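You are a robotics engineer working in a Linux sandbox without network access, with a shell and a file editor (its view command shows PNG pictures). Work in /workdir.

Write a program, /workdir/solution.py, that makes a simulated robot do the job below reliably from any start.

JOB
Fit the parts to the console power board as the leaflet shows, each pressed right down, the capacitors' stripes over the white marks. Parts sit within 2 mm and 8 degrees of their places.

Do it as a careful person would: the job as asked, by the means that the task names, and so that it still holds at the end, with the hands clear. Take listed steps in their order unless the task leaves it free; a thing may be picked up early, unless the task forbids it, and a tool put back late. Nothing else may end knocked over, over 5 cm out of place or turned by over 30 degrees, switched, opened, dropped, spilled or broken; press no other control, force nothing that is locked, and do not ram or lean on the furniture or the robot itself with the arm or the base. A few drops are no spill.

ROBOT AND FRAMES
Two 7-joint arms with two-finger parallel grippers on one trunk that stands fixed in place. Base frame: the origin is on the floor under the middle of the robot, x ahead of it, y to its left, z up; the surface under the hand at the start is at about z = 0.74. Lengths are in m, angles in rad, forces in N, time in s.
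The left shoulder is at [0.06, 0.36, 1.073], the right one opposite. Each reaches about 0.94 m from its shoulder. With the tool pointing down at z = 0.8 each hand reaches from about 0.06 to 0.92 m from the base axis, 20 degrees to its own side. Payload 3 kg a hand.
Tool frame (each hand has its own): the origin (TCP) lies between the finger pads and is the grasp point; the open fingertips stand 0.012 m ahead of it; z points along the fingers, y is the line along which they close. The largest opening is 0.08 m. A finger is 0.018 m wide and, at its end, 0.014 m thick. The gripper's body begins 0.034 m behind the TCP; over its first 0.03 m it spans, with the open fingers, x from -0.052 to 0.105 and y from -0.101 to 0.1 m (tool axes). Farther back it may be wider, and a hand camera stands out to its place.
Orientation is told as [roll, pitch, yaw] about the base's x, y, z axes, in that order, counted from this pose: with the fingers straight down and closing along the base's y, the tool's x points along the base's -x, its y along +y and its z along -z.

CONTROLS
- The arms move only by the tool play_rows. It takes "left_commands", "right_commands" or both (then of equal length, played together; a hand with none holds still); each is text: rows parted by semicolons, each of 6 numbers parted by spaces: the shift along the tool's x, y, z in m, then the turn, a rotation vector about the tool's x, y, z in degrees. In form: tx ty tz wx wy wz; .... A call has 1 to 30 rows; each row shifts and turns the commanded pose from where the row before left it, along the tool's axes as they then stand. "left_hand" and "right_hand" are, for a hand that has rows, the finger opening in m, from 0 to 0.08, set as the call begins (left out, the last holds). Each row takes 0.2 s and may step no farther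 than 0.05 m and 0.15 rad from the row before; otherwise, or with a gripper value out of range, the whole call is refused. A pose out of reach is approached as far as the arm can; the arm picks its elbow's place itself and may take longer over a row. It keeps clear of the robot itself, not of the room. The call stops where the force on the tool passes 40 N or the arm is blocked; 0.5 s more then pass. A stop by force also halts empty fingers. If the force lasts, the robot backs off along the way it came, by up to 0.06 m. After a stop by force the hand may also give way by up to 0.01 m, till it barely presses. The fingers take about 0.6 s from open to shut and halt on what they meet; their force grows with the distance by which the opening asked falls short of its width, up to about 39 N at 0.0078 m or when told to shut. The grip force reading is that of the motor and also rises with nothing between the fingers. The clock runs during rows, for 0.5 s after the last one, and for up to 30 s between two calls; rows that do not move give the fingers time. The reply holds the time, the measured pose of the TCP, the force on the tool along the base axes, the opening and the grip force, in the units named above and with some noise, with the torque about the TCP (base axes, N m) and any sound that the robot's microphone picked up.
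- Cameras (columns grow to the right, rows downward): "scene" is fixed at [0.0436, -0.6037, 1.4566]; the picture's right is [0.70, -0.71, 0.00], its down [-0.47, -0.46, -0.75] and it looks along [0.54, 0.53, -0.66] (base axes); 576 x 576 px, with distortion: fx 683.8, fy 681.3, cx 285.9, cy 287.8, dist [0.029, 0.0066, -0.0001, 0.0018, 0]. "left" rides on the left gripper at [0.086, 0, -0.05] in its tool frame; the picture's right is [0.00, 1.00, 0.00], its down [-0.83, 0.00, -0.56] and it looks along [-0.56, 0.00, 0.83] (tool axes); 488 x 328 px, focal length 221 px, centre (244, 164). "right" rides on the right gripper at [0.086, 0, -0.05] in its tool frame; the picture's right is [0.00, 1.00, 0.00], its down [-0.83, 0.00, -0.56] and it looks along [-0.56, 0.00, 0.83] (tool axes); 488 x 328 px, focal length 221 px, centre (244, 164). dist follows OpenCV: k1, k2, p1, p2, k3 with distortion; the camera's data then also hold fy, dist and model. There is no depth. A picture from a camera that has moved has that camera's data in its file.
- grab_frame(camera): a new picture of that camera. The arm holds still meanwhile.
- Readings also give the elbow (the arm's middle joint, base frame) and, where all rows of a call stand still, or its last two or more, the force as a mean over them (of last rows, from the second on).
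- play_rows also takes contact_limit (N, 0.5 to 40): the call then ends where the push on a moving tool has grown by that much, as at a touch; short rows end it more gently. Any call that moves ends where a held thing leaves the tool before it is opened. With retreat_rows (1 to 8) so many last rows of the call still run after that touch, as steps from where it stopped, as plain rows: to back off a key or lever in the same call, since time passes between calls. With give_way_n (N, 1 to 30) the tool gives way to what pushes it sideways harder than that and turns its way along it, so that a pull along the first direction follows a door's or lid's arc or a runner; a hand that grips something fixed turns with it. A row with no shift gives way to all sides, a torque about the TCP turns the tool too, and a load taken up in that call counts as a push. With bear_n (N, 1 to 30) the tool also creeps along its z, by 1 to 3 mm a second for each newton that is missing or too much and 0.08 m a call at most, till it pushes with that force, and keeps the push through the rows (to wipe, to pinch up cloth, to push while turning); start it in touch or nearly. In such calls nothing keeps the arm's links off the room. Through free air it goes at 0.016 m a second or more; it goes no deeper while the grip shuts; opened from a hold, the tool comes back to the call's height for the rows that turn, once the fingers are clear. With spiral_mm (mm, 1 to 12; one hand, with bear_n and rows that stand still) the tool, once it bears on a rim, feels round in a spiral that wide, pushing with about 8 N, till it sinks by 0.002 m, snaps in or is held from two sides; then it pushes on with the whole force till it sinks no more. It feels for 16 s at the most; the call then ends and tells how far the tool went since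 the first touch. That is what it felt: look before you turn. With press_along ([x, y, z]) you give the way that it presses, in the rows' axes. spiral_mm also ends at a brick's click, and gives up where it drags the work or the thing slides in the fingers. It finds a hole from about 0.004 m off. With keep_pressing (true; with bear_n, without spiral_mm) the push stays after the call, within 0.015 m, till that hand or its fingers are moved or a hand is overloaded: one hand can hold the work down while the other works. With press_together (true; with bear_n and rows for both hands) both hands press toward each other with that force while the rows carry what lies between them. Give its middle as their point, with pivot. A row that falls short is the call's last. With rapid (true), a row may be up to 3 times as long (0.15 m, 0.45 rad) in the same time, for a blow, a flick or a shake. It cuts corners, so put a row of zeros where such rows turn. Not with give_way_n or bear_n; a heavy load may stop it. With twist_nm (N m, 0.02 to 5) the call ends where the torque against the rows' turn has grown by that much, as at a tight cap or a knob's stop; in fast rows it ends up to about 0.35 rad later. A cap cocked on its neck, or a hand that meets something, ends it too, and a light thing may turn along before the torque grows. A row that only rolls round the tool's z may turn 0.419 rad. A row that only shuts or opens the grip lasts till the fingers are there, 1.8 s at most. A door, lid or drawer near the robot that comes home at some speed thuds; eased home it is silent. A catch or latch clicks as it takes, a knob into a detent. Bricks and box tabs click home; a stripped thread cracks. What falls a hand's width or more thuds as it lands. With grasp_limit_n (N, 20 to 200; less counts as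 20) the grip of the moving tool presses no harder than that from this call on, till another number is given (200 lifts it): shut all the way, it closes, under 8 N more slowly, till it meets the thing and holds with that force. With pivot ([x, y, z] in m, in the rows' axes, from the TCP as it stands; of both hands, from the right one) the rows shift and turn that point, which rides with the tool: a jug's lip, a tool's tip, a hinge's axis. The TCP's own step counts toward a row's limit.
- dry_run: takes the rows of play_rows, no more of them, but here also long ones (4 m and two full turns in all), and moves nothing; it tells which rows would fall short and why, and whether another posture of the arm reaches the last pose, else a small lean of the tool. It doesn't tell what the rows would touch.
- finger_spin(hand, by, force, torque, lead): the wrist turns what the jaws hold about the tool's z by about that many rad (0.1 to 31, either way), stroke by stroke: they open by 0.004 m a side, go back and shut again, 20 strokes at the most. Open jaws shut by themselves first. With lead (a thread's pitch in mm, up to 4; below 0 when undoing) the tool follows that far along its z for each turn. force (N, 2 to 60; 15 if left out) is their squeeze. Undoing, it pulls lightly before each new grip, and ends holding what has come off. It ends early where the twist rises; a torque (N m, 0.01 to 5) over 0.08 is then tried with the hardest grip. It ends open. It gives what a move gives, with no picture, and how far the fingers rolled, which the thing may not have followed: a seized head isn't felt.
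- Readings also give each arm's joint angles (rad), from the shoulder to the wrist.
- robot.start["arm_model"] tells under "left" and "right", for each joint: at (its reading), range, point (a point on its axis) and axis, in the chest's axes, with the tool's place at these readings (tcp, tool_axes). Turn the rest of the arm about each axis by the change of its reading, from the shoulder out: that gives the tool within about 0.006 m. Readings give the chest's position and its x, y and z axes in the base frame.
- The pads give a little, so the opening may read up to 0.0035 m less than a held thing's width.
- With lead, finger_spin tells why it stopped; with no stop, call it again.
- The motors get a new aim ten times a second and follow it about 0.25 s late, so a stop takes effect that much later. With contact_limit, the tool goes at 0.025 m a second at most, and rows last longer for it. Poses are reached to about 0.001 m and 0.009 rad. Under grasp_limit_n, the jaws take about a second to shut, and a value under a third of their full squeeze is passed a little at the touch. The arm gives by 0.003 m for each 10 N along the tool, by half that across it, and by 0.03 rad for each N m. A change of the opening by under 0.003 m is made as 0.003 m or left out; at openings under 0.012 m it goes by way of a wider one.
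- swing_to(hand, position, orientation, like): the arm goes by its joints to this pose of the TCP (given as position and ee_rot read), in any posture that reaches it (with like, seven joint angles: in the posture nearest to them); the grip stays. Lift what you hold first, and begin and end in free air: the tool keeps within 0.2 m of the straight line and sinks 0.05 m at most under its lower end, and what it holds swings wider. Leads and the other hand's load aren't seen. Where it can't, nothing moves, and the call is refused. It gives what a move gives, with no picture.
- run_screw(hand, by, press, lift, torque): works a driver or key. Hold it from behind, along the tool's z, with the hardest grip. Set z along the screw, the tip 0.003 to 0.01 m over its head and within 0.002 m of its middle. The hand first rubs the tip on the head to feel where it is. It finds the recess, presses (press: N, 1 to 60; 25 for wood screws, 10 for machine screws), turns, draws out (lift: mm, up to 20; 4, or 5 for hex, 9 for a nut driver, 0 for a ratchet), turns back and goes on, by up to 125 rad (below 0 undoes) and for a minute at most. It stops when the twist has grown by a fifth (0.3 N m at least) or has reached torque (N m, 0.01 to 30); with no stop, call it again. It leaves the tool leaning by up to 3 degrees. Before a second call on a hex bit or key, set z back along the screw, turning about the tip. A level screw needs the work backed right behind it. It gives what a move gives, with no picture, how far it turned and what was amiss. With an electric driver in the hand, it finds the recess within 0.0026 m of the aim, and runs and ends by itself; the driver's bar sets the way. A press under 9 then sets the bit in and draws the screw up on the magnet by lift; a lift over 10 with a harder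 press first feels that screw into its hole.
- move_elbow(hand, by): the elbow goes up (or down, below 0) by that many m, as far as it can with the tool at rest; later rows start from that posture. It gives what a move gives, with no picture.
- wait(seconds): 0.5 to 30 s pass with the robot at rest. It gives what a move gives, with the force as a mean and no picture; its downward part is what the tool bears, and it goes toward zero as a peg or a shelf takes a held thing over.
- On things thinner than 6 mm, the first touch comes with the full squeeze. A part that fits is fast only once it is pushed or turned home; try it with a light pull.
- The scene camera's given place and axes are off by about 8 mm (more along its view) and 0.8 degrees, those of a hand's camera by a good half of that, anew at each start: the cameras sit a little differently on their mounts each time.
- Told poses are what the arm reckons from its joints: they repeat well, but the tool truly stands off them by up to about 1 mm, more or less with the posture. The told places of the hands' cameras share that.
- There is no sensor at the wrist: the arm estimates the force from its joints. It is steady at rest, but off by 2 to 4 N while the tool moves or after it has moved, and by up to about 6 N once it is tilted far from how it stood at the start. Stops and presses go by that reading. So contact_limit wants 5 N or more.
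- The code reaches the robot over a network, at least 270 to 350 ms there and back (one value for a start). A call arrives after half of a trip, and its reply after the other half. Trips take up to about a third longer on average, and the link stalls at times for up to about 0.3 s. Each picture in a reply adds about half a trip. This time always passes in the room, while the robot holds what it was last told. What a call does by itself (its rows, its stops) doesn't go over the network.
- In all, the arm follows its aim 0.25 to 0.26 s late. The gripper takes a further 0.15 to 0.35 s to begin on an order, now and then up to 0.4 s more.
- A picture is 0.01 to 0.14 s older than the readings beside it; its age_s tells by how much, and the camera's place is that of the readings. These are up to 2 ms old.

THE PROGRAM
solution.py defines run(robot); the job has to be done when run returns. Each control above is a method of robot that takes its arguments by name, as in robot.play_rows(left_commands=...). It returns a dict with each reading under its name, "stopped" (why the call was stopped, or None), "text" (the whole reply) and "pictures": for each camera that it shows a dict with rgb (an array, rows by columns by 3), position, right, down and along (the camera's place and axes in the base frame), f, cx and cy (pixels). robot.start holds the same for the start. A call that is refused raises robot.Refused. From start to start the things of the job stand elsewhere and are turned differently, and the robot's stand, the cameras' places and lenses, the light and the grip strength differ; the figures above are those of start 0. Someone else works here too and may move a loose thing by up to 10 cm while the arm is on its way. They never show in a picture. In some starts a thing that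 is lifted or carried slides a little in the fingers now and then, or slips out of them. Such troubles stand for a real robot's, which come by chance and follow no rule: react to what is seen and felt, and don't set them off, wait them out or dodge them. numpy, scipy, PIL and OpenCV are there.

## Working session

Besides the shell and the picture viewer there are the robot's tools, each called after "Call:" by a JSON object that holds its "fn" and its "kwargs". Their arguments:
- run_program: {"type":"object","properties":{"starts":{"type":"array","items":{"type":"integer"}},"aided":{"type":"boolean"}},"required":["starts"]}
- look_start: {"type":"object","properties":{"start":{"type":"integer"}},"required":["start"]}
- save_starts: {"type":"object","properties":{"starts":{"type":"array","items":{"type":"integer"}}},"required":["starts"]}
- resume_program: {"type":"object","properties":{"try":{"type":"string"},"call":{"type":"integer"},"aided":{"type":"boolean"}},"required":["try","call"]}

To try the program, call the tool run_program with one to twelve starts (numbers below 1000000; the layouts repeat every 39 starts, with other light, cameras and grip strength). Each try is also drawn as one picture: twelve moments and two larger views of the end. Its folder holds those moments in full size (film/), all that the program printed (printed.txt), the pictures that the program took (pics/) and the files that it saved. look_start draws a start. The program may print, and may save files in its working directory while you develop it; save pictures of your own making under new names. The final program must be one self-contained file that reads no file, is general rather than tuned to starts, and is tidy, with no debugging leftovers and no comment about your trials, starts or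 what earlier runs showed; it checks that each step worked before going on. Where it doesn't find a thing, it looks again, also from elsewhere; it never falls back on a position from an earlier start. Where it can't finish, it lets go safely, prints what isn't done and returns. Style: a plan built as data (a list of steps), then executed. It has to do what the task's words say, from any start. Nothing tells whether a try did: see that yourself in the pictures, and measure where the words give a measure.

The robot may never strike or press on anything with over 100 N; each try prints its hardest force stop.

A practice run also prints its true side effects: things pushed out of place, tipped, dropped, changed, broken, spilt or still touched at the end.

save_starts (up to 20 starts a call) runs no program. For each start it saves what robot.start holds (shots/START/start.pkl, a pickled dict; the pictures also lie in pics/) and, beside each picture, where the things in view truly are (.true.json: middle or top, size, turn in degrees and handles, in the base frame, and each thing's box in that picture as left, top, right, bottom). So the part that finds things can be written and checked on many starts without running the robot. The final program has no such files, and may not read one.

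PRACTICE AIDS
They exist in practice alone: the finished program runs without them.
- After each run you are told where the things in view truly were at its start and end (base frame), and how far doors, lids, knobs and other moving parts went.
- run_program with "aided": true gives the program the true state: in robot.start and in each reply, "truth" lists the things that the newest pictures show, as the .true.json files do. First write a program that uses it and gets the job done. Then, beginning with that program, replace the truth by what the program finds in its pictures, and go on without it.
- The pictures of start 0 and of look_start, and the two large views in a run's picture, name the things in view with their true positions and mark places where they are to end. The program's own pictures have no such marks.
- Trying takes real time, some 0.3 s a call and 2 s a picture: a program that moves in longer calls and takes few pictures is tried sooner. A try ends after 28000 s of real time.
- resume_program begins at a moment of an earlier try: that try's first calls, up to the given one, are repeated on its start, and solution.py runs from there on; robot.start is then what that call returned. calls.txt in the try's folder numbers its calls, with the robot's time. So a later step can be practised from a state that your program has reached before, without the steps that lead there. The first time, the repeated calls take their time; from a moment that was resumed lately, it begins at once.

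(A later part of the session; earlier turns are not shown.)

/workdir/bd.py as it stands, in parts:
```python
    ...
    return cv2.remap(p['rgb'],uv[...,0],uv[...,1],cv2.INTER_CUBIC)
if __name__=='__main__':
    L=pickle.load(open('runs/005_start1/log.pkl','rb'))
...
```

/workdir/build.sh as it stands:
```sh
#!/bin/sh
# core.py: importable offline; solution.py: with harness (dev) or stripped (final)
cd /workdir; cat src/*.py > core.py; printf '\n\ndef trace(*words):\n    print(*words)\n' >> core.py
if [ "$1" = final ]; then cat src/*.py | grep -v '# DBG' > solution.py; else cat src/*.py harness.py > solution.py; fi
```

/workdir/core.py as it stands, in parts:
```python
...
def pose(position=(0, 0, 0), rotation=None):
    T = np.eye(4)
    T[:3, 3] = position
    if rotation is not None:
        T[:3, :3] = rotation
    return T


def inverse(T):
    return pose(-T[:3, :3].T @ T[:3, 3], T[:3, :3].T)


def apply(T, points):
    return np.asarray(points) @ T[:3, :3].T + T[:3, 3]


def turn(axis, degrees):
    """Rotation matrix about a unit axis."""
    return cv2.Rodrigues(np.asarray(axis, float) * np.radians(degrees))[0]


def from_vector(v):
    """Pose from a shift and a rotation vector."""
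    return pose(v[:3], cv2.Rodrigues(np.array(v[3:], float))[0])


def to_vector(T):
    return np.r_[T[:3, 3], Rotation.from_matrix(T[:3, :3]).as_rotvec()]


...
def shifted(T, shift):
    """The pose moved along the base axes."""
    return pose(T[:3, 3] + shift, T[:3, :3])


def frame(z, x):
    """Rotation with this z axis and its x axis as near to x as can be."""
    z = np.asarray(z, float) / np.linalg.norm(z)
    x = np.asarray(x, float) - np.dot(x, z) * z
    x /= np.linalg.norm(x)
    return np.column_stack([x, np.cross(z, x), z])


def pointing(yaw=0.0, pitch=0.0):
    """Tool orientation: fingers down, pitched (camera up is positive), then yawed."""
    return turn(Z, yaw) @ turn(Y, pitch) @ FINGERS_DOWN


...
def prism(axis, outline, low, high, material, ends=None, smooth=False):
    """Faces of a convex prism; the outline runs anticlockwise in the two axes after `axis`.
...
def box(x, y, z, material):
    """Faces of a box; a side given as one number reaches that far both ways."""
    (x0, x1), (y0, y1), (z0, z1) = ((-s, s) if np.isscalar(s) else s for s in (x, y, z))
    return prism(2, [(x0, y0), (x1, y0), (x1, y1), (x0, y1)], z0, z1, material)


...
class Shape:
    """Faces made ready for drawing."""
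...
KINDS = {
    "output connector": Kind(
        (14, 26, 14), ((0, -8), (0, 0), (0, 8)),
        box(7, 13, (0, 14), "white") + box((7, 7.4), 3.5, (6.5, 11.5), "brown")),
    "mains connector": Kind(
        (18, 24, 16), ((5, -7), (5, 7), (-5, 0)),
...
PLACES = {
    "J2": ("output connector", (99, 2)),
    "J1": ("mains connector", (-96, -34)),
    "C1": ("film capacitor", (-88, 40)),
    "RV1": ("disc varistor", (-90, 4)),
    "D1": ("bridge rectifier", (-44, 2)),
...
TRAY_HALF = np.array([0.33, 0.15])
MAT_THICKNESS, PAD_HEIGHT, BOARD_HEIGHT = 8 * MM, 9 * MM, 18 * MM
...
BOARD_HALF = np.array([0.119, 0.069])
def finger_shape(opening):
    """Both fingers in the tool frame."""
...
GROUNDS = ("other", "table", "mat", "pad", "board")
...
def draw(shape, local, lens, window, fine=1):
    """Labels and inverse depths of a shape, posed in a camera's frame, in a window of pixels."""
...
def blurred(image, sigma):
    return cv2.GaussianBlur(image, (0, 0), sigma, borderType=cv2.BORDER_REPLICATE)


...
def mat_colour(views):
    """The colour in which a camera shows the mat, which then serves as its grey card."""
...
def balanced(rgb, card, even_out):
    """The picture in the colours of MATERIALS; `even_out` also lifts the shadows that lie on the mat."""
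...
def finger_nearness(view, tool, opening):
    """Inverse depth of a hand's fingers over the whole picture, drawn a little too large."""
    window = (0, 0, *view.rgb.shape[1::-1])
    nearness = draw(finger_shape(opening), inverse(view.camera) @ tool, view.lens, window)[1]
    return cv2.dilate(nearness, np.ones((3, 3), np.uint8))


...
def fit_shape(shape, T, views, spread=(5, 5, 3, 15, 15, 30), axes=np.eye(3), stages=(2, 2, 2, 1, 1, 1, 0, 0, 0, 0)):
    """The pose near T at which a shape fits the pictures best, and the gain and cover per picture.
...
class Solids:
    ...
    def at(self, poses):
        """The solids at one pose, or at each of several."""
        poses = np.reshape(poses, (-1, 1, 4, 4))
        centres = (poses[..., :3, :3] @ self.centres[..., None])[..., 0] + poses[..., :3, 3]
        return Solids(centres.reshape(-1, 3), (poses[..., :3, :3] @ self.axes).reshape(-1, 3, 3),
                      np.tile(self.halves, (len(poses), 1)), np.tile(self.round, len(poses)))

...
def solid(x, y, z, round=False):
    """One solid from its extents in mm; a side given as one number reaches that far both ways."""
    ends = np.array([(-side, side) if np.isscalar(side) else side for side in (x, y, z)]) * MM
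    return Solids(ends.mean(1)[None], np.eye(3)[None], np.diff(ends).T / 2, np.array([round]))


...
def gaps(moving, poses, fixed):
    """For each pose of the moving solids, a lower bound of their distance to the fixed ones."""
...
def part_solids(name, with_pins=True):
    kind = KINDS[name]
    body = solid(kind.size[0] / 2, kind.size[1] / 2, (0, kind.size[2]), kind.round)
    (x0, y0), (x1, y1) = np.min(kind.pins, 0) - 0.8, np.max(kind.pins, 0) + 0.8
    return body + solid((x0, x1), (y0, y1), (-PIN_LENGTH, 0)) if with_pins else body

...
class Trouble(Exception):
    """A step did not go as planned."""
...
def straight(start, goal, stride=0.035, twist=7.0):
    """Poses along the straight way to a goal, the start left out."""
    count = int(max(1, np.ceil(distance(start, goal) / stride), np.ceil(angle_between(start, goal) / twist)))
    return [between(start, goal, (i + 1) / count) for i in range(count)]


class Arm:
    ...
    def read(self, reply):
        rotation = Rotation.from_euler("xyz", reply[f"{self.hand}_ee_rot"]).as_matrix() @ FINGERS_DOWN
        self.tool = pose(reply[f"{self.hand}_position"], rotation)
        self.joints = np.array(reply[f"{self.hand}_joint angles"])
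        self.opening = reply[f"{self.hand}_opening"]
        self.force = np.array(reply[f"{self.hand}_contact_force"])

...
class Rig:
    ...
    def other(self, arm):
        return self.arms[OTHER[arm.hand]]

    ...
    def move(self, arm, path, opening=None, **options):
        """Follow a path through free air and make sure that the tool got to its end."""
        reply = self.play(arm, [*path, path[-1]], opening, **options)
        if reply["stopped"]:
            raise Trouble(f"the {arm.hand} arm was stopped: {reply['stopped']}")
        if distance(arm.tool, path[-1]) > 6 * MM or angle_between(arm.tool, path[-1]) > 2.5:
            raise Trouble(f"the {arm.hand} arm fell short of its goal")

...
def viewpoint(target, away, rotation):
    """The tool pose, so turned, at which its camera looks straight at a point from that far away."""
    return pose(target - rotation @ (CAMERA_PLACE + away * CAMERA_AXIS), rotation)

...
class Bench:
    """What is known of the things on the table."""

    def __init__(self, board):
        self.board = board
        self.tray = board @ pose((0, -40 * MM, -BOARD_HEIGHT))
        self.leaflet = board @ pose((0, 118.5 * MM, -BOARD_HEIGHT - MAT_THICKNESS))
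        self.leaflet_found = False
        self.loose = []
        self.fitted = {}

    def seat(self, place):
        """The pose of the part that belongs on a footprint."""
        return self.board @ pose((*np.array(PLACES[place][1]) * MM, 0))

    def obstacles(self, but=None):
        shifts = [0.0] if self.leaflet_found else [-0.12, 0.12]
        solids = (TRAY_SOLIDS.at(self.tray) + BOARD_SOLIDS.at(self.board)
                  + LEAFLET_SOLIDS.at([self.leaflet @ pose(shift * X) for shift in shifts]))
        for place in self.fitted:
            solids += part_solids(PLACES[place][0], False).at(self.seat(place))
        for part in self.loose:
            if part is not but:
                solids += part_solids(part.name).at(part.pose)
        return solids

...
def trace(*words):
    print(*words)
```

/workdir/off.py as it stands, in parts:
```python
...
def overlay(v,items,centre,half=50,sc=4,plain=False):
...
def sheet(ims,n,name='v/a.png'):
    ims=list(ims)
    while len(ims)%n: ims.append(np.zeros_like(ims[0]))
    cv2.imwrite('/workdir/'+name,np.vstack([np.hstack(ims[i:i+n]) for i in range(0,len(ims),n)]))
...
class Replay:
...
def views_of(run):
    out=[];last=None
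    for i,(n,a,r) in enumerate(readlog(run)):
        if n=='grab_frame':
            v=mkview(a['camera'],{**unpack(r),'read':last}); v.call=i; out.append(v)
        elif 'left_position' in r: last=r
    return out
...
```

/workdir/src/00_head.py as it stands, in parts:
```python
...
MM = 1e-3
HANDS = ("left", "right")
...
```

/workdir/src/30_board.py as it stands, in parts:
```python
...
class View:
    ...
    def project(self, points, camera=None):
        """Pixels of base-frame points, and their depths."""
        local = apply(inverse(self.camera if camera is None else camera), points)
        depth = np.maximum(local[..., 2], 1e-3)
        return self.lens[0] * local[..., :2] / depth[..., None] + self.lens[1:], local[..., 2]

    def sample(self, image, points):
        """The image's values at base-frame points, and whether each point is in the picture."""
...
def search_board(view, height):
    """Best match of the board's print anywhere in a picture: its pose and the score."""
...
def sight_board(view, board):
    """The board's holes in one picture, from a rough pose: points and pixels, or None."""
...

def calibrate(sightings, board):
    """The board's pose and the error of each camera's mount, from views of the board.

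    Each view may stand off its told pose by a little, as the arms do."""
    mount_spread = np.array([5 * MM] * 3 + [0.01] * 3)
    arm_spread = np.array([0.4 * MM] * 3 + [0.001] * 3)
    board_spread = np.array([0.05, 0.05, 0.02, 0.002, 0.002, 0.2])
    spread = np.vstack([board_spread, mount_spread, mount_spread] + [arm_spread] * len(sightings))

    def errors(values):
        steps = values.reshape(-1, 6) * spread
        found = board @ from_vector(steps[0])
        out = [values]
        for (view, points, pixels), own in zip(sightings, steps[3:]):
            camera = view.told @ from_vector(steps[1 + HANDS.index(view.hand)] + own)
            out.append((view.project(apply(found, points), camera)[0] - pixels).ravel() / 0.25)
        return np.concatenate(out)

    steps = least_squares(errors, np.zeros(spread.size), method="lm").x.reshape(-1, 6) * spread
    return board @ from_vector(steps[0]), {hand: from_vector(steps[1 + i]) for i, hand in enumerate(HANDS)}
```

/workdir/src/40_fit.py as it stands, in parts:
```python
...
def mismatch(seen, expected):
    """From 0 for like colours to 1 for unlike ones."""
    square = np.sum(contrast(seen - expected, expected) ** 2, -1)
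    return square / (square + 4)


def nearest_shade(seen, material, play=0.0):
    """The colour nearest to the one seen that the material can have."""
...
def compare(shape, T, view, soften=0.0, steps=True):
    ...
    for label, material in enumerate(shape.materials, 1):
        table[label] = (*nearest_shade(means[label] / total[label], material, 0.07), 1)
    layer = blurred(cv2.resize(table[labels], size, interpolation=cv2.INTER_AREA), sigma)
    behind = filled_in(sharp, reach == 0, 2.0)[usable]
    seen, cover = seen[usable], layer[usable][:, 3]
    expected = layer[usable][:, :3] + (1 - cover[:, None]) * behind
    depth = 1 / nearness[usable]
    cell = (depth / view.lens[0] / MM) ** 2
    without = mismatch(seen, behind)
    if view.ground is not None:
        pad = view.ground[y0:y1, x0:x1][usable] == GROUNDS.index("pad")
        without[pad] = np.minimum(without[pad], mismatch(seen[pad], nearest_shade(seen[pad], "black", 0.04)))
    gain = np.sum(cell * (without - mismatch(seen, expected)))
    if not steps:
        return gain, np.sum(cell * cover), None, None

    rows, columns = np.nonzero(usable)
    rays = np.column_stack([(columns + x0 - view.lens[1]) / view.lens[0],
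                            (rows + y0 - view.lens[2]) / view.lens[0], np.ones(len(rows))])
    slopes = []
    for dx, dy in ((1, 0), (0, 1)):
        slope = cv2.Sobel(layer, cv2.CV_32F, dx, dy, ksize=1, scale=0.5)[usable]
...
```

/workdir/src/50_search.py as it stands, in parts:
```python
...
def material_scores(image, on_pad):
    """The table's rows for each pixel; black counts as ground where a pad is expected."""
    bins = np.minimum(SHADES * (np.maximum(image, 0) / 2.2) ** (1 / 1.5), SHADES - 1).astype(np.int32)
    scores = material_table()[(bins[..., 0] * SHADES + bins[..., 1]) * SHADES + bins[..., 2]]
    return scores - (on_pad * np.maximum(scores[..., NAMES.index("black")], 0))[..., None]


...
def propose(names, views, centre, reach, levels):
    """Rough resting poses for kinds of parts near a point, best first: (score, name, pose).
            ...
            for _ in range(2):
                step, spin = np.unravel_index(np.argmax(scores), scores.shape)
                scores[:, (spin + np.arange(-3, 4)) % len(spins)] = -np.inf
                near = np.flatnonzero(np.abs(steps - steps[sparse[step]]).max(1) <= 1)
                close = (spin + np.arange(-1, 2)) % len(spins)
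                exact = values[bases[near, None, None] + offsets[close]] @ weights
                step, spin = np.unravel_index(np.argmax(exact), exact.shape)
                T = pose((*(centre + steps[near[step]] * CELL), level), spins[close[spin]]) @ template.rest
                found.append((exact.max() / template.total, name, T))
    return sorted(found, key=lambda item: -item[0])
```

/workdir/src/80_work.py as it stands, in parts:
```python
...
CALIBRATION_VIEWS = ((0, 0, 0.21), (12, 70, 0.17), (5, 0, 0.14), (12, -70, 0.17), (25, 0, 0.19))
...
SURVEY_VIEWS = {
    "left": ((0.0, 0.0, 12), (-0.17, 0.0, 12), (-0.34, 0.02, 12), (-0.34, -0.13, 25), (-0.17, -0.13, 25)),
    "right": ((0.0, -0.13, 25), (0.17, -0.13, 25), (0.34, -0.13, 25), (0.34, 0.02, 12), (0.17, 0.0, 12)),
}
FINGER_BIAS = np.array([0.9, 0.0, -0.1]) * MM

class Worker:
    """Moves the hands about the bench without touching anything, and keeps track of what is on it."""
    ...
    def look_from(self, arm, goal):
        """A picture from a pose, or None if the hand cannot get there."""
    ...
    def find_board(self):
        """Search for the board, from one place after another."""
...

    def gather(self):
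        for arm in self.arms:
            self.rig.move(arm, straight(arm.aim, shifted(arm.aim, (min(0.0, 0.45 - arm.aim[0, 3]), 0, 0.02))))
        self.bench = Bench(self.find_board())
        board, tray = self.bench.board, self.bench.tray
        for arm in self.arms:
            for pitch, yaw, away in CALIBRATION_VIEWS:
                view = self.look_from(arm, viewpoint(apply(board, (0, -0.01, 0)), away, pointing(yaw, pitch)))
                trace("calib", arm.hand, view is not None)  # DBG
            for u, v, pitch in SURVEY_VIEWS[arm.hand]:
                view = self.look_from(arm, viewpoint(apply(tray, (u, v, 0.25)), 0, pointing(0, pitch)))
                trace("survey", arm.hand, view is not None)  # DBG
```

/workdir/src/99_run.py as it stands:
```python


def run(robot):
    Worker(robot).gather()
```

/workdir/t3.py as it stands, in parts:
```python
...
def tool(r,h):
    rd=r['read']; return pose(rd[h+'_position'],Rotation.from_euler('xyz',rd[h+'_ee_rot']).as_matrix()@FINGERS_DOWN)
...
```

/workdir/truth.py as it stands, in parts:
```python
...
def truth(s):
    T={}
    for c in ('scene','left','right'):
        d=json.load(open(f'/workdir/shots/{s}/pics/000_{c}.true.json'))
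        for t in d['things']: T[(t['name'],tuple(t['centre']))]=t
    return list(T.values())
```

View /workdir/v/a.png

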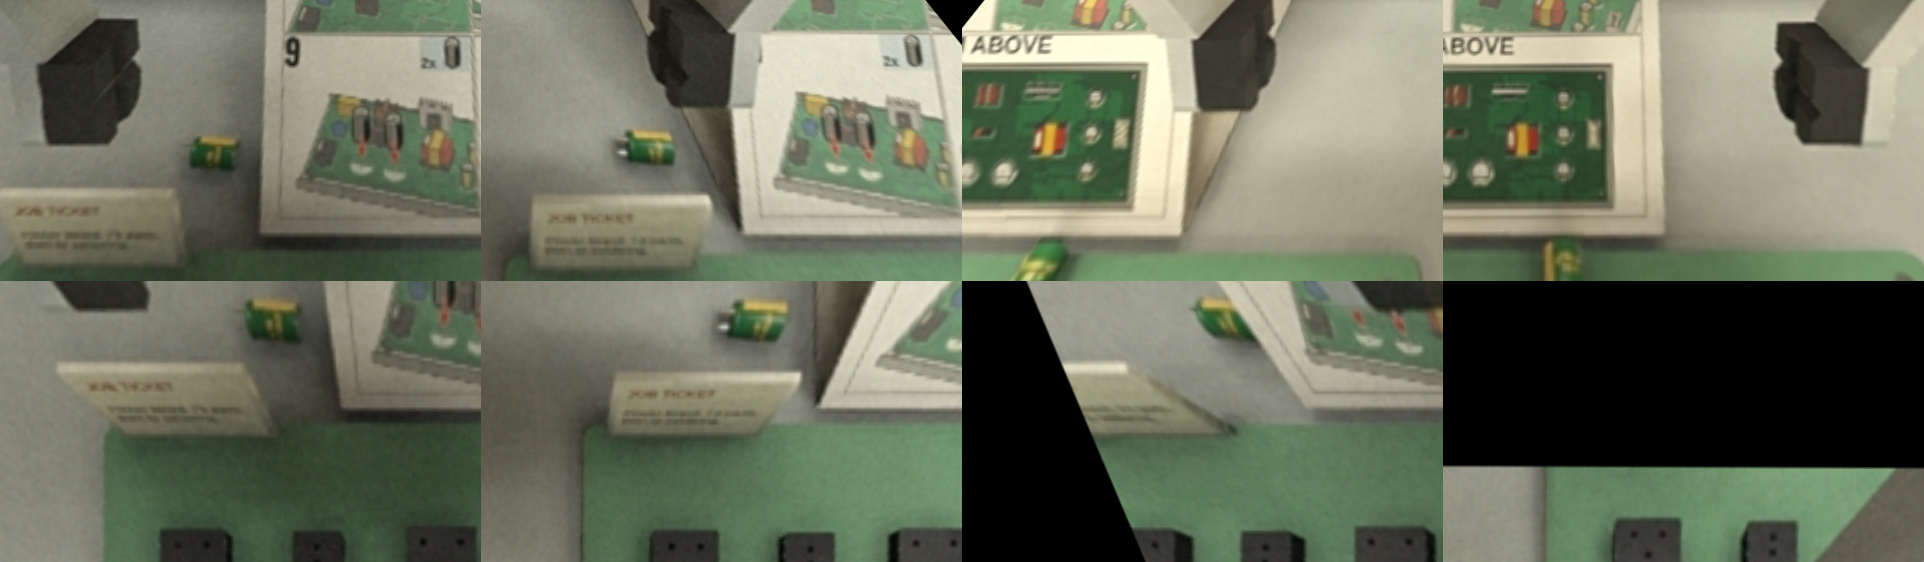

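```bash
cd /workdir && cat > src/70_bench.py <<'E'

# ---------------------------------------------------------------------------------- the bench

PAD_BOXES = [((x - width / 2, x + width / 2), (y - depth / 2, y + depth / 2), (0, 9)) for (x, y), (width, depth) in PADS]
MAT_BOX, TICKET_BOX = (330, 150, (-8, 0)), ((-319, -241), (140, 151), (0, 47))
TRAY_SOLIDS = sum((solid(*sides) for sides in PAD_BOXES + [MAT_BOX, TICKET_BOX]), solid(900, (-178, 600), (-40, -8)))
TRAY_SHAPE = Shape([face for sides in PAD_BOXES for face in box(*sides, "pad")] + box(*MAT_BOX, "mat")
                   + box(*TICKET_BOX, "other") + box(500, (-173, 330), (-9, -8), "table"))
BOARD_SOLIDS = solid(119, 69, (-18, 1))
BOARD_SHAPE = Shape(box(112, 63, (-1, 0), "board") + box(121, 71, (-18, -8), "other") + box(116, 66, (-8, -1), "other"))
LEAFLET_LEAN = pose(rotation=turn(X, -20))
LEAFLET_SOLIDS = solid(210, (0, 6), (0, 282)).at(LEAFLET_LEAN) + solid(210, (0, 193), (0, 8))
LEAFLET_SHAPE = Shape(prism(0, [(-3, 0), (195, 0), (96, 268)], -212, 212, "other"))

LEAST_GAIN = 35.0       # mm2 that a part must explain in the average picture
LEAST_SHARE = 0.12      # the same as a share of what it covers


@dataclass(eq=False)
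class Part:
    """A part: its kind, and its pose in the frame of the base or of the tool that holds it."""
    name: str
    pose: np.ndarray
    gain: float = 0.0
    share: float = 0.0

    @property
    def middle(self):
        return apply(self.pose, KINDS[self.name].middle)

    @property
    def credible(self):
        return self.gain > LEAST_GAIN and self.share > LEAST_SHARE


def fitted_part(name, T, views, **options):
    """The part at the pose near T that fits the pictures best."""
    T, scores = fit_shape(KINDS[name].shape, T, views, **options)
    gain, cover = scores.sum(0)
    return Part(name, T, gain / max(1, np.count_nonzero(scores[:, 1])), gain / max(cover, 1.0))


def align(guess, inner, outer, views, images, reach):
    """The pose on the table at which the images are highest at `inner` points and lowest at `outer` ones."""
    for step, count, twist in ((6 * MM, round(reach / (6 * MM)), 2.0), (2 * MM, 3, 0.8), (0.7 * MM, 2, 0.25)):
        shifts = np.arange(-count, count + 1) * step
        poses = guess @ np.array([pose((x, y, 0), turn(Z, yaw)) for yaw in np.arange(-2, 3) * twist
                                  for x in shifts for y in shifts])
        sides = [points @ poses[:, :3, :3].transpose(0, 2, 1) + poses[:, None, :3, 3] for points in (inner, outer)]
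        scores = np.zeros(len(poses))
        for view, image in zip(views, images):
            (high, seen), (low, also_seen) = (view.sample(image, points) for points in sides)
            scores += np.sum(np.tanh(high - low) * (seen & also_seen), 1)
        guess = poses[np.argmax(scores)]
    return guess


class Bench:
    """What is known of the things on the table."""

    def __init__(self, board):
        self.board = board
        self.tray = board @ pose((0, -40 * MM, -BOARD_HEIGHT))
        self.leaflet = board @ pose((0, 118.5 * MM, -BOARD_HEIGHT - MAT_THICKNESS))
        self.leaflet_found = False
        self.loose = []
        self.fitted = []

    def seat(self, place):
        """The pose of the part that belongs on a footprint."""
        return self.board @ pose((*np.array(PLACES[place][1]) * MM, 0))

    def obstacles(self, but=None):
        shifts = [0.0] if self.leaflet_found else [-0.12, 0.12]
        solids = (TRAY_SOLIDS.at(self.tray) + BOARD_SOLIDS.at(self.board)
                  + LEAFLET_SOLIDS.at([self.leaflet @ pose(shift * X) for shift in shifts]))
        for place in self.fitted:
            solids += part_solids(PLACES[place][0], False).at(self.seat(place))
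        for part in self.loose:
            if part is not but:
                solids += part_solids(part.name).at(part.pose)
        return solids

    def locate_tray(self, views):
        """The tray, by its dark pads on the green mat."""
        sides = np.array([(1, 0), (-1, 0), (0, 1), (0, -1)])
        inner, outer = (np.array([[*np.add(middle, side * (np.array(size) / 2 + margin)), height]
                                  for middle, size in PADS for side in sides]) * MM
                        for margin, height in ((-2, 9), (2, 0)))
        images = [-2.5 * blurred(view.colours[..., 1], 1.2) for view in views]
        self.tray = align(self.tray, inner, outer, views, images, 0.05)

    def locate_leaflet(self, views):
        """The leaflet, by its white margin."""
        inner, outer = (apply(LEAFLET_LEAN, np.array(
            [(side * (210 + margin), 0, height) for side in (-1, 1) for height in range(10, 150, 12)]
            + [(along, 0, 2 - margin) for along in range(-200, 201, 25)]) * MM) for margin in (-4, 4))
        images = [6 * np.log(blurred(view.rgb[..., 0] + np.float32(20), 0.8)) for view in views]
        self.leaflet = align(self.leaflet, inner, outer, views, images, 0.11)
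        self.leaflet_found = True

    def backdrop(self, view):
        """Note in a view what it shows where no loose part lies, and what may hide one."""
        things = [(TRAY_SHAPE, self.tray), (BOARD_SHAPE, self.board), (LEAFLET_SHAPE, self.leaflet)]
        things += [(KINDS[PLACES[place][0]].shape, self.seat(place)) for place in self.fitted]
        window = (0, 0, *view.rgb.shape[1::-1])
        ground, nearest = np.zeros(view.rgb.shape[:2], np.uint8), np.zeros(view.rgb.shape[:2], np.float32)
        for shape, T in things:
            labels, nearness = draw(shape, inverse(view.camera) @ T, view.lens, window)
            codes = np.array([0] + [GROUNDS.index(name) if name in GROUNDS else 0 for name in shape.materials], np.uint8)
            ground, nearest = np.where(nearness > nearest, codes[labels], ground), np.maximum(nearness, nearest)
        flat = np.isin(ground, [GROUNDS.index(name) for name in ("table", "mat", "board")])
        view.hidden = np.maximum(view.hidden, np.where(flat, 0, nearest / (1 + 4 * MM * nearest)))
        pads = cv2.dilate((ground == GROUNDS.index("pad")).astype(np.uint8), np.ones((3, 3), np.uint8))
        view.ground = np.where(pads, GROUNDS.index("pad"), ground).astype(np.uint8)
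        return view

    def levels(self, point):
        """The heights of what a part may rest on at a point."""
        x, y, _ = apply(inverse(self.tray), point)
        inside_mat = min(TRAY_HALF - np.abs([x, y]))
        inside_board = min(BOARD_HALF - np.abs(apply(inverse(self.board), point)[:2]))
        on_pad = any(np.all(np.abs((x, y) - np.array(middle) * MM) < (np.array(size) / 2 + 6) * MM) for middle, size in PADS)
        choices = ((-MAT_THICKNESS, inside_mat < 8 * MM), (0.0, inside_mat > -12 * MM and inside_board < 8 * MM),
                   (PAD_HEIGHT, on_pad), (BOARD_HEIGHT, inside_board > -8 * MM))
        return [self.tray[2, 3] + height for height, possible in choices if possible]

    def oddities(self, views, centre, half):
        """Points of the table at which the views show something that is not accounted for."""
        step, heights = 2 * MM, (2 * MM, 9 * MM, 16 * MM)
        plain = [GROUNDS.index(name) for name in ("table", "mat", "pad")]
        total = 0
        for view in views:
            smooth = blurred(view.colours, 0.7)
            odd = material_scores(smooth, view.ground == GROUNDS.index("pad"))[..., -1]
            ripple = blurred(np.abs(smooth[..., 1] - blurred(smooth[..., 1], 3)), 1.5)
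            bare = cv2.erode((view.ground == GROUNDS.index("table")).astype(np.uint8), np.ones((9, 9), np.uint8))
            odd = np.maximum(odd, bare * np.minimum(4 * ripple, 0.6))
            for part in self.loose:
                labels = draw(KINDS[part.name].shape, inverse(view.camera) @ part.pose, view.lens, (0, 0, *odd.shape[::-1]))[0]
                odd[cv2.dilate(labels, np.ones((7, 7), np.uint8)) > 0] = 0
            usable = np.isin(view.ground, plain) & (view.hidden * (view.camera[2, 3] - self.tray[2, 3] - 0.03) < 1)
            image = np.dstack([odd * usable, usable]).astype(np.float32)
            total += np.array([view.flat(image, self.tray @ pose(height * Z), centre, half, step) for height in heights])
        level = np.max([blurred(layer[..., 0] / np.maximum(layer[..., 1], 0.9), 2) for layer in total], 0)
        rows, columns = np.nonzero((level == cv2.dilate(level, np.ones((13, 13), np.uint8))) & (level > 0.2))
        order = np.argsort(-level[rows, columns])
        spots = np.column_stack([columns, rows])[order] * step + centre - half
        return apply(self.tray, np.column_stack([spots, np.full(len(spots), 8 * MM)]))

    @staticmethod
    def best_views(views, point, count=4):
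        """The nearest views that show a point and the space round it."""
        around = point + 12 * MM * np.array([X, Y, -X, -Y, Z])
        good = [view for view in views if view.sample(view.ground, around)[1].sum() >= 4]
        return sorted(good, key=lambda view: np.linalg.norm(view.camera[:3, 3] - point))[:count]

    def identify(self, names, views, point, reach, thorough=False):
        """The kind and pose of part that explains the views round a point best."""
        proposals = propose(names, views, point[:2], reach, self.levels(point))
        kinds = list(dict.fromkeys(name for _, name, _ in proposals))[:4]
        tries = [item for rank, kind in enumerate(kinds)
                 for item in [item for item in proposals if item[1] == kind][:(3, 2, 2, 1)[rank]]]
        rough = sorted((fitted_part(name, T, views, stages=(1.5, 1.5, 1, 0.5, 0)) for _, name, T in tries),
                       key=lambda part: -part.gain)
        return max((self.refine(part, views, thorough) for part in rough[:2]), key=lambda part: part.gain)

    @staticmethod
    def refine(part, views, thorough):
        """Fit a part closely; if `thorough`, also turned in the ways that look nearly alike."""
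        kind = KINDS[part.name]
        best = fitted_part(part.name, part.pose, views, stages=(1, 0.5, 0, 0, 0))
        if thorough:
            angles = range(45, 360, 45) if kind.round else () if kind.either_way else (180,)
            turns = [turn(Z, angle) for angle in angles] + [turn(X, 180), turn(Y, 180)]
            about = [best.pose @ pose(kind.middle) @ pose(rotation=R) @ pose(-kind.middle) for R in turns]
            rivals = [fitted_part(part.name, T, views, stages=(1, 0.5, 0)) for T in about]
            rival = max(rivals, key=lambda other: other.gain)
            rival = fitted_part(part.name, rival.pose, views, stages=(0.5, 0, 0, 0))
            best = max(best, rival, key=lambda other: other.gain)
        return best

    def clashes(self, part):
        """The loose parts that would share their room with this one."""
        body = part_solids(part.name, False)
        return [other for other in self.loose
                if gaps(body, part.pose, part_solids(other.name, False).at(other.pose))[0] < -4 * MM]

    def discover(self, views, centre, half):
        """Add the parts that the views show in a region of the tray's frame and that are not yet known."""
        names = [name for name in KINDS if any(kind == name and place not in self.fitted for place, (kind, _) in PLACES.items())]
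        for spot in self.oddities(views, np.asarray(centre), np.asarray(half)):
            near = self.best_views(views, spot)
            if not near or any(np.linalg.norm((part.middle - spot)[:2]) < 16 * MM for part in self.loose):
                continue
            part = self.identify(names, near, spot, 12 * MM)
            trace("  spot", spot * 1e3, len(near), part.name, part.middle * 1e3, round(part.gain), round(part.share, 2))  # DBG
            rivals = self.clashes(part)
            if part.credible and all(part.gain > rival.gain for rival in rivals):
                self.loose = [other for other in self.loose if other not in rivals] + [part]
E
python3 - <<'E'
s=open('/workdir/src/50_search.py').read()
s=s.replace("found.append((exact.max() / template.total, name, T))","found.append((exact.max() / template.total ** 0.4, name, T))")
open('/workdir/src/50_search.py','w').write(s)
s=open('/workdir/src/30_board.py').read()
a=s.index("def calibrate(")
s=s[:a]+'''def calibrate(sightings, board, fingers):
    """The board's pose and the error of each camera's mount.

    `sightings` are views of the board, each of which may stand off its told pose by a little, as the arms do.
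    `fingers` gives for each hand the grasp point as told and as seen, both in its camera's frame."""
    mount_spread = np.array([5 * MM] * 3 + [0.01] * 3)
    arm_spread = np.array([0.4 * MM] * 3 + [0.001] * 3)
    board_spread = np.array([0.05, 0.05, 0.02, 0.002, 0.002, 0.2])
    spread = np.vstack([board_spread, mount_spread, mount_spread] + [arm_spread] * len(sightings))

    def errors(values):
        steps = values.reshape(-1, 6) * spread
        found = board @ from_vector(steps[0])
        out = [values]
        for (view, points, pixels), own in zip(sightings, steps[3:]):
            camera = view.told @ from_vector(steps[1 + HANDS.index(view.hand)] + own)
            out.append((view.project(apply(found, points), camera)[0] - pixels).ravel() / 0.25)
        for hand, (told, seen) in fingers.items():
            out.append((apply(from_vector(steps[1 + HANDS.index(hand)]), seen) - told) / (0.25 * MM))
        return np.concatenate(out)

    steps = least_squares(errors, np.zeros(spread.size), method="lm").x.reshape(-1, 6) * spread
    return board @ from_vector(steps[0]), {hand: from_vector(steps[1 + i]) for i, hand in enumerate(HANDS)}
'''
open('/workdir/src/30_board.py','w').write(s)
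s=open('/workdir/src/80_work.py').read()
a=s.index("    def gather(self):")
s=s[:a]+'''    def get_bearings(self):
        """Find the board, calibrate the cameras on it and map the table."""
        for arm in self.arms:
            self.rig.move(arm, straight(arm.aim, shifted(arm.aim, (min(0.0, 0.45 - arm.aim[0, 3]), 0, 0.02))))
        self.bench = Bench(self.find_board())
        board, tray = self.bench.board, self.bench.tray
        close, wide = [], []
        for arm in self.arms:
            close += [self.look_from(arm, viewpoint(apply(board, (0, -0.01, 0)), away, pointing(yaw, pitch)))
                      for pitch, yaw, away in CALIBRATION_VIEWS]
            wide += [self.look_from(arm, viewpoint(apply(tray, (u, v, 0.25)), 0, pointing(0, pitch)))
                     for u, v, pitch in SURVEY_VIEWS[arm.hand]]
        self.take_stock([view for view in close if view], [view for view in wide if view])

    def take_stock(self, close, wide):
        board = self.bench.board
        sightings = [(view, *sighting[:2]) for view in close + wide[::3] if (sighting := sight_board(view, board))]
        for arm in self.arms:
            if sum(view.hand == arm.hand for view, _, _ in sightings) < 2:
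                raise Trouble(f"the {arm.hand} camera did not make out the board")
            arm.card = mat_colour([view for view in close + wide if view.hand == arm.hand])
        for view in close + wide:
            view.colours = balanced(view.rgb, self.rig.arms[view.hand].card, True)
        fingers = {}
        for _ in range(2):
            board, mounts = calibrate(sightings, board, fingers)
            for view in close + wide:
                view.camera = view.told @ mounts[view.hand]
            fingers = fingers or {hand: grasp_point([view for view in close if view.hand == hand]) for hand in HANDS}
        for arm in self.arms:
            arm.mount = mounts[arm.hand]
        for view in close + wide:
            view.hidden = finger_nearness(view, view.tool, view.opening)
        trace("board", board[:3, 3] * 1e3, np.degrees(to_vector(board)[3:]), len(sightings), [to_vector(m) * 1e3 for m in mounts.values()])  # DBG
        self.bench = Bench(pose(board[:3, 3], frame(Z, board[:3, 0])))
        self.bench.locate_tray(wide)
        self.bench.locate_leaflet(wide)
        trace("tray", to_vector(inverse(board) @ self.bench.tray) * 1e3, "leaflet", to_vector(inverse(board) @ self.bench.leaflet) * 1e3)  # DBG
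        self.bench.discover([self.bench.backdrop(view) for view in close + wide], *TABLE_REGION)


def grasp_point(views):
    """Where a hand's grasp point is told to be, and where its fingers show it, in its camera's frame."""
    told, seen = [], []
    for view in views:
        bare = replace(view, hidden=np.zeros_like(view.hidden))
        T, _ = fit_shape(finger_shape(view.opening), view.tool, [bare], (3, 3, 3, 0.01, 0.01, 0.01), stages=(2, 2, 1, 1, 0, 0))
        told.append(apply(inverse(view.told), view.tool[:3, 3]))
        seen.append(apply(inverse(view.camera) @ T, -FINGER_BIAS))
    return np.median(told, 0), np.median(seen, 0)
'''
s=s.replace("FINGER_BIAS =","TABLE_REGION = ((0.0, 0.04), (0.48, 0.22))\nFINGER_BIAS =")
open('/workdir/src/80_work.py','w').write(s)
E
sed -i 's/gather/get_bearings/' src/99_run.py
cat > sv.py <<'E'
# offline survey evaluation
from off import *
import os
from truth import truth
cv2.setNumThreads(1)
def survey(run,verbose=False):
    rp=Replay(run,False); W=Worker(rp)
    V=views_of(run)
    for v in V: v.hidden=finger_nearness(v,v.tool,v.opening)
    b,sc=search_board(V[0],0.765); s=sight_board(V[0],b)[2]
    W.bench=Bench(pose((*s[:2,3],0.765),frame(Z,s[:3,0])))
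    V=V[1:21]
    wide=[v for v in V if v.camera[2,3]>0.985][:10]; close=[v for v in V if v.camera[2,3]<=0.985 and v.call<=wide[-1].call]
    core.trace=(lambda *a:print(*a)) if verbose else (lambda *a:None)
    W.take_stock(close,wide)
    return W,close,wide
def report(run,W):
    T=truth(int(run.split('start')[1])%39); left=list(W.bench.loose); out=[]; errs=[]
    for t in T:
        c=np.array(t['centre'])
        if t['name']=='leaflet': out.append('leaf %s'%((apply(W.bench.leaflet,[0,0.0965,0])-c)[:2]*1e3).round())
        if 'tray' in t['name']: out.append('tray %s'%((W.bench.tray[:3,3]-[*c[:2],0.748])*1e3).round(1))
        if t['name'] not in KINDS: continue
        m=[p for p in left if np.linalg.norm(p.middle-c)<0.014]
        if not m: out.append(f"MISS {t['name']} {c*1e3} {t['tilt']}"); continue
        p=m[0]; left.remove(p)
        e=(apply(p.pose,KINDS[p.name].middle-[0,0,0.0035])-c)*1e3; tilt=np.degrees(np.arccos(p.pose[2,2])); errs.append(np.linalg.norm(e))
        if p.name!=t['name']: out.append(f"WRONG {t['name']}->{p.name} {p.gain:.0f} {p.share:.2f}")
        elif np.linalg.norm(e)>3.5 or abs(tilt-t['tilt'])>15: out.append(f"OFF {p.name} {e.round()} tilt {tilt:.0f}/{t['tilt']}")
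    for p in left: out.append(f"EXTRA {p.name} {(p.middle*1e3).round()} {p.gain:.0f} {p.share:.2f}")
    print(run,'err %.1f'%np.median(errs),'; '.join(out),flush=True)
if __name__=='__main__':
    for run in [a for a in sys.argv[1:] if a!='-v']:
        t0=time.time(); W,close,wide=survey(run,'-v' in sys.argv); report(run,W)
        pickle.dump((W.bench,{a.hand:(a.mount,a.card) for a in W.arms}),open(f'runs/{run}/bench.pkl','wb'))
        if '-v' in sys.argv: print(time.time()-t0)
E
./build.sh; python3 sv.py 008_start0 -v
```

```text
board [565.37 -90.3  766.22] [ -0.04   0.01 -90.04] 13 [array([-3.67,  0.77,  1.9 , -6.52,  8.42,  2.1 ]), array([ 2.15, -1.06, -4.05,  0.44, -5.91, -2.8 ])]
tray [ -0.01 -39.99 -18.02   0.55   0.29   0.  ] leaflet [ -0.71 121.21 -25.93   0.55   0.29  -4.36]
  spot [ 503.17 -412.26  756.22] 4 transformer [ 508.21 -404.49  768.36] 576 0.48
  spot [ 605.24 -310.33  756.22] 4 film capacitor [ 605.34 -310.6   766.08] 354 0.59
  spot [ 455.33 -158.23  756.22] 4 copper choke [ 458.62 -162.29  758.33] 356 0.48
  spot [473.67 389.76 756.22] 1 output connector [460.73 379.12 753.88] 117 0.2
  spot [417.67 389.79 756.22] 1 output connector [424.34 382.59 744.4 ] 14 0.02
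  spot [383.67 389.81 756.22] 1 output connector [367.6  385.86 746.69] 174 0.31
  spot [579.67 389.69 756.22] 1 output connector [573.67 385.65 749.33] 113 0.23
  spot [ 661.28 -246.36  756.22] 4 small capacitor [ 658.21 -251.55  755.3 ] 166 0.31
  spot [535.67 389.72 756.22] 1 output connector [530.83 389.83 742.9 ] 39 0.11
  spot [491.46  49.75 756.22] 4 small capacitor [490.62  45.96 756.08] 95 0.18
  spot [729.52 151.6  756.22] 4 bridge rectifier [723.58 155.87 746.12] 55 0.17
  spot [489.64 329.75 756.22] 3 large capacitor [484.18 323.29 749.44] 352 0.41
  spot [465.51 129.76 756.22] 3 disc varistor [465.24 129.27 766.95] 71 0.4
  spot [365.52 141.82 756.22] 3 mains connector [356.55 136.84 748.43] 302 0.45
  spot [643.67 389.65 756.22] 1 output connector [660.17 399.62 747.67] -3 -0.01
  spot [685.67 389.62 756.22] 1 output connector [675.86 395.53 747.55] -7 -0.01
  spot [719.67 389.6  756.22] 2 output connector [741.71 398.83 745.12] 16 0.03
  spot [767.67 381.57 756.22] 1 output connector [758.73 375.08 751.39] 36 0.05
  spot [375.39 -66.18 756.22] 4 transistor heat sink [386.96 -58.49 755.14] 609 0.43
  spot [ 413.25 -294.21  756.22] 4 output connector [ 414.87 -290.12  752.77] 330 0.54
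  spot [ 511.24 -304.27  756.22] 4 large capacitor [ 508.97 -296.84  758.95] 233 0.25
  spot [ 465.27 -262.24  756.22] 4 bridge rectifier [ 465.07 -249.78  767.21] 13 0.05
  spot [ 731.08 -564.4   756.22] 1 output connector [ 717.68 -579.5   753.14] 0 0.0
008_start0 err 1.2 MISS bridge rectifier [ 465. -250.  763.] 0; OFF transistor heat sink [-7. -0. -1.] tilt 90/90; WRONG small capacitor->bridge rectifier 55 0.17; leaf [ 3. -0.]; tray [ 0.4 -0.3  0.2]; EXTRA output connector [461. 379. 754.] 117 0.20; EXTRA output connector [368. 386. 747.] 174 0.31; EXTRA output connector [574. 386. 749.] 113 0.23
18.14302706718445
```

```bash
cd /workdir && python3 - <<'E'
s=open('src/40_fit.py').read()
a=s.index("    without = mismatch(seen, behind)"); b=s.index("    if not steps:")
s=s[:a]+'''    without, within = mismatch(seen, behind), mismatch(seen, expected)
    if view.ground is not None:
        pad = view.ground[y0:y1, x0:x1][usable] == GROUNDS.index("pad")
        seen_odd, expected_odd = (mismatch(c[pad], nearest_shade(c[pad], "black", 0.04)) for c in (seen, expected))
        without[pad] = np.minimum(without[pad], seen_odd)
        within[pad] = np.minimum(within[pad], np.maximum(seen_odd, expected_odd))
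    gain = np.sum(cell * (without - within))
'''+s[b:]
open('src/40_fit.py','w').write(s)
s=open('src/70_bench.py').read()
s=s.replace('box(500, (-173, 330), (-9, -8), "table")','box((-462, 500), (-173, 330), (-9, -8), "table")')
open('src/70_bench.py','w').write(s)
E
./build.sh; cat > t12.py <<'E'
from sv import *
W,close,wide=survey(sys.argv[1]); report(sys.argv[1],W); B=W.bench; ims=[]
for arg in sys.argv[2:]:
    name=[k for k in KINDS if k.startswith(arg.split(':')[0])][0]; pt=np.array([float(x) for x in arg.split(':')[1].split(',')])*1e-3
    V=B.best_views(close+wide,pt)
    P=propose(list(KINDS),V,pt[:2],0.012,B.levels(pt))
    for sc,n,T in P[:4]+[p for p in P if p[1]==name][:5]:
        f=fitted_part(n,T,V,stages=(1.5,1.5,1,.5,0)); g=B.refine(f,V,False)
        print(n,round(sc,1),(apply(T,KINDS[n].middle)*1e3).round(),T[2,:3],'->',(g.middle*1e3).round(),g.pose[2,:3],round(f.gain),round(g.gain),round(g.share,2))
    own=max((B.refine(fitted_part(n,T,V),V,False) for sc,n,T in [p for p in P if p[1]==name][:5]),key=lambda p:p.gain)
    for v in V:
        w=replace(v,rgb=np.clip(v.colours*140,0,255).astype(np.uint8))
        ims+=[overlay(w,[(KINDS[name].shape,own.pose)],pt,half=30,sc=4,plain=pl) for pl in (True,False)]
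    while len(ims)%8: ims.append(ims[0]*0)
sheet(ims,8)
E
python3 t12.py 008_start0 transi:375,-66,756 small:729,152,756
```

```text
008_start0 err 1.2 MISS bridge rectifier [ 465. -250.  763.] 0; OFF transistor heat sink [-7. -0. -1.] tilt 90/90; WRONG small capacitor->bridge rectifier 55 0.17; leaf [ 3. -0.]; tray [ 0.4 -0.3  0.2]
transistor heat sink 30.4 [387. -58. 755.] [0. 1. 0.] -> [387. -58. 755.] [ 0.01  1.   -0.  ] 602 602 0.43
transistor heat sink 26.9 [387. -57. 747.] [0. 1. 0.] -> [387. -58. 755.] [ 0.01  1.   -0.  ] 588 603 0.43
transistor heat sink 25.6 [384. -58. 755.] [0. 1. 0.] -> [387. -59. 756.] [-0.01  1.    0.01] 591 589 0.41
transistor heat sink 24.7 [384. -57. 747.] [0. 1. 0.] -> [387. -58. 755.] [-0.01  1.    0.  ] 580 606 0.43
transistor heat sink 30.4 [387. -58. 755.] [0. 1. 0.] -> [387. -58. 755.] [ 0.01  1.   -0.  ] 602 602 0.43
transistor heat sink 26.9 [387. -57. 747.] [0. 1. 0.] -> [387. -58. 755.] [ 0.01  1.   -0.  ] 588 603 0.43
transistor heat sink 25.6 [384. -58. 755.] [0. 1. 0.] -> [387. -59. 756.] [-0.01  1.    0.01] 591 589 0.41
transistor heat sink 24.7 [384. -57. 747.] [0. 1. 0.] -> [387. -58. 755.] [-0.01  1.    0.  ] 580 606 0.43
transistor heat sink 5.3 [374. -57. 756.] [ 0.  0. -1.] -> [371. -58. 756.] [-0.02 -0.13 -0.99] -14 -21 -0.03
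output connector 3.2 [733. 140. 747.] [ 0.  0. -1.] -> [734. 135. 740.] [-0.17  0.09 -0.98] 6 17 0.04
output connector 2.9 [727. 142. 754.] [0. 0. 1.] -> [729. 138. 759.] [0.28 0.05 0.96] 12 21 0.08
output connector 2.8 [725. 144. 754.] [0. 0. 1.] -> [725. 152. 747.] [ 0.28 -0.19  0.94] 31 45 0.1
output connector 2.6 [733. 152. 747.] [ 0.  0. -1.] -> [721. 154. 748.] [-0.35  0.11 -0.93] 32 51 0.11
small capacitor -1.5 [722. 154. 748.] [ 0. -1.  0.] -> [721. 153. 749.] [ 0.21 -0.9   0.38] 25 45 0.13
small capacitor -2.2 [722. 155. 748.] [1. 0. 0.] -> [718. 152. 751.] [ 0.96 -0.    0.29] 31 38 0.11
small capacitor -2.3 [723. 155. 748.] [ 0. -1.  0.] -> [721. 153. 750.] [-0.21 -0.91 -0.37] 22 36 0.11
small capacitor -3.0 [721. 154. 748.] [-1.  0.  0.] -> [719. 152. 750.] [-0.96  0.12  0.27] 47 56 0.16
small capacitor -3.0 [719. 153. 748.] [-1.  0.  0.] -> [722. 153. 748.] [-0.97  0.13 -0.19] 17 21 0.06
```

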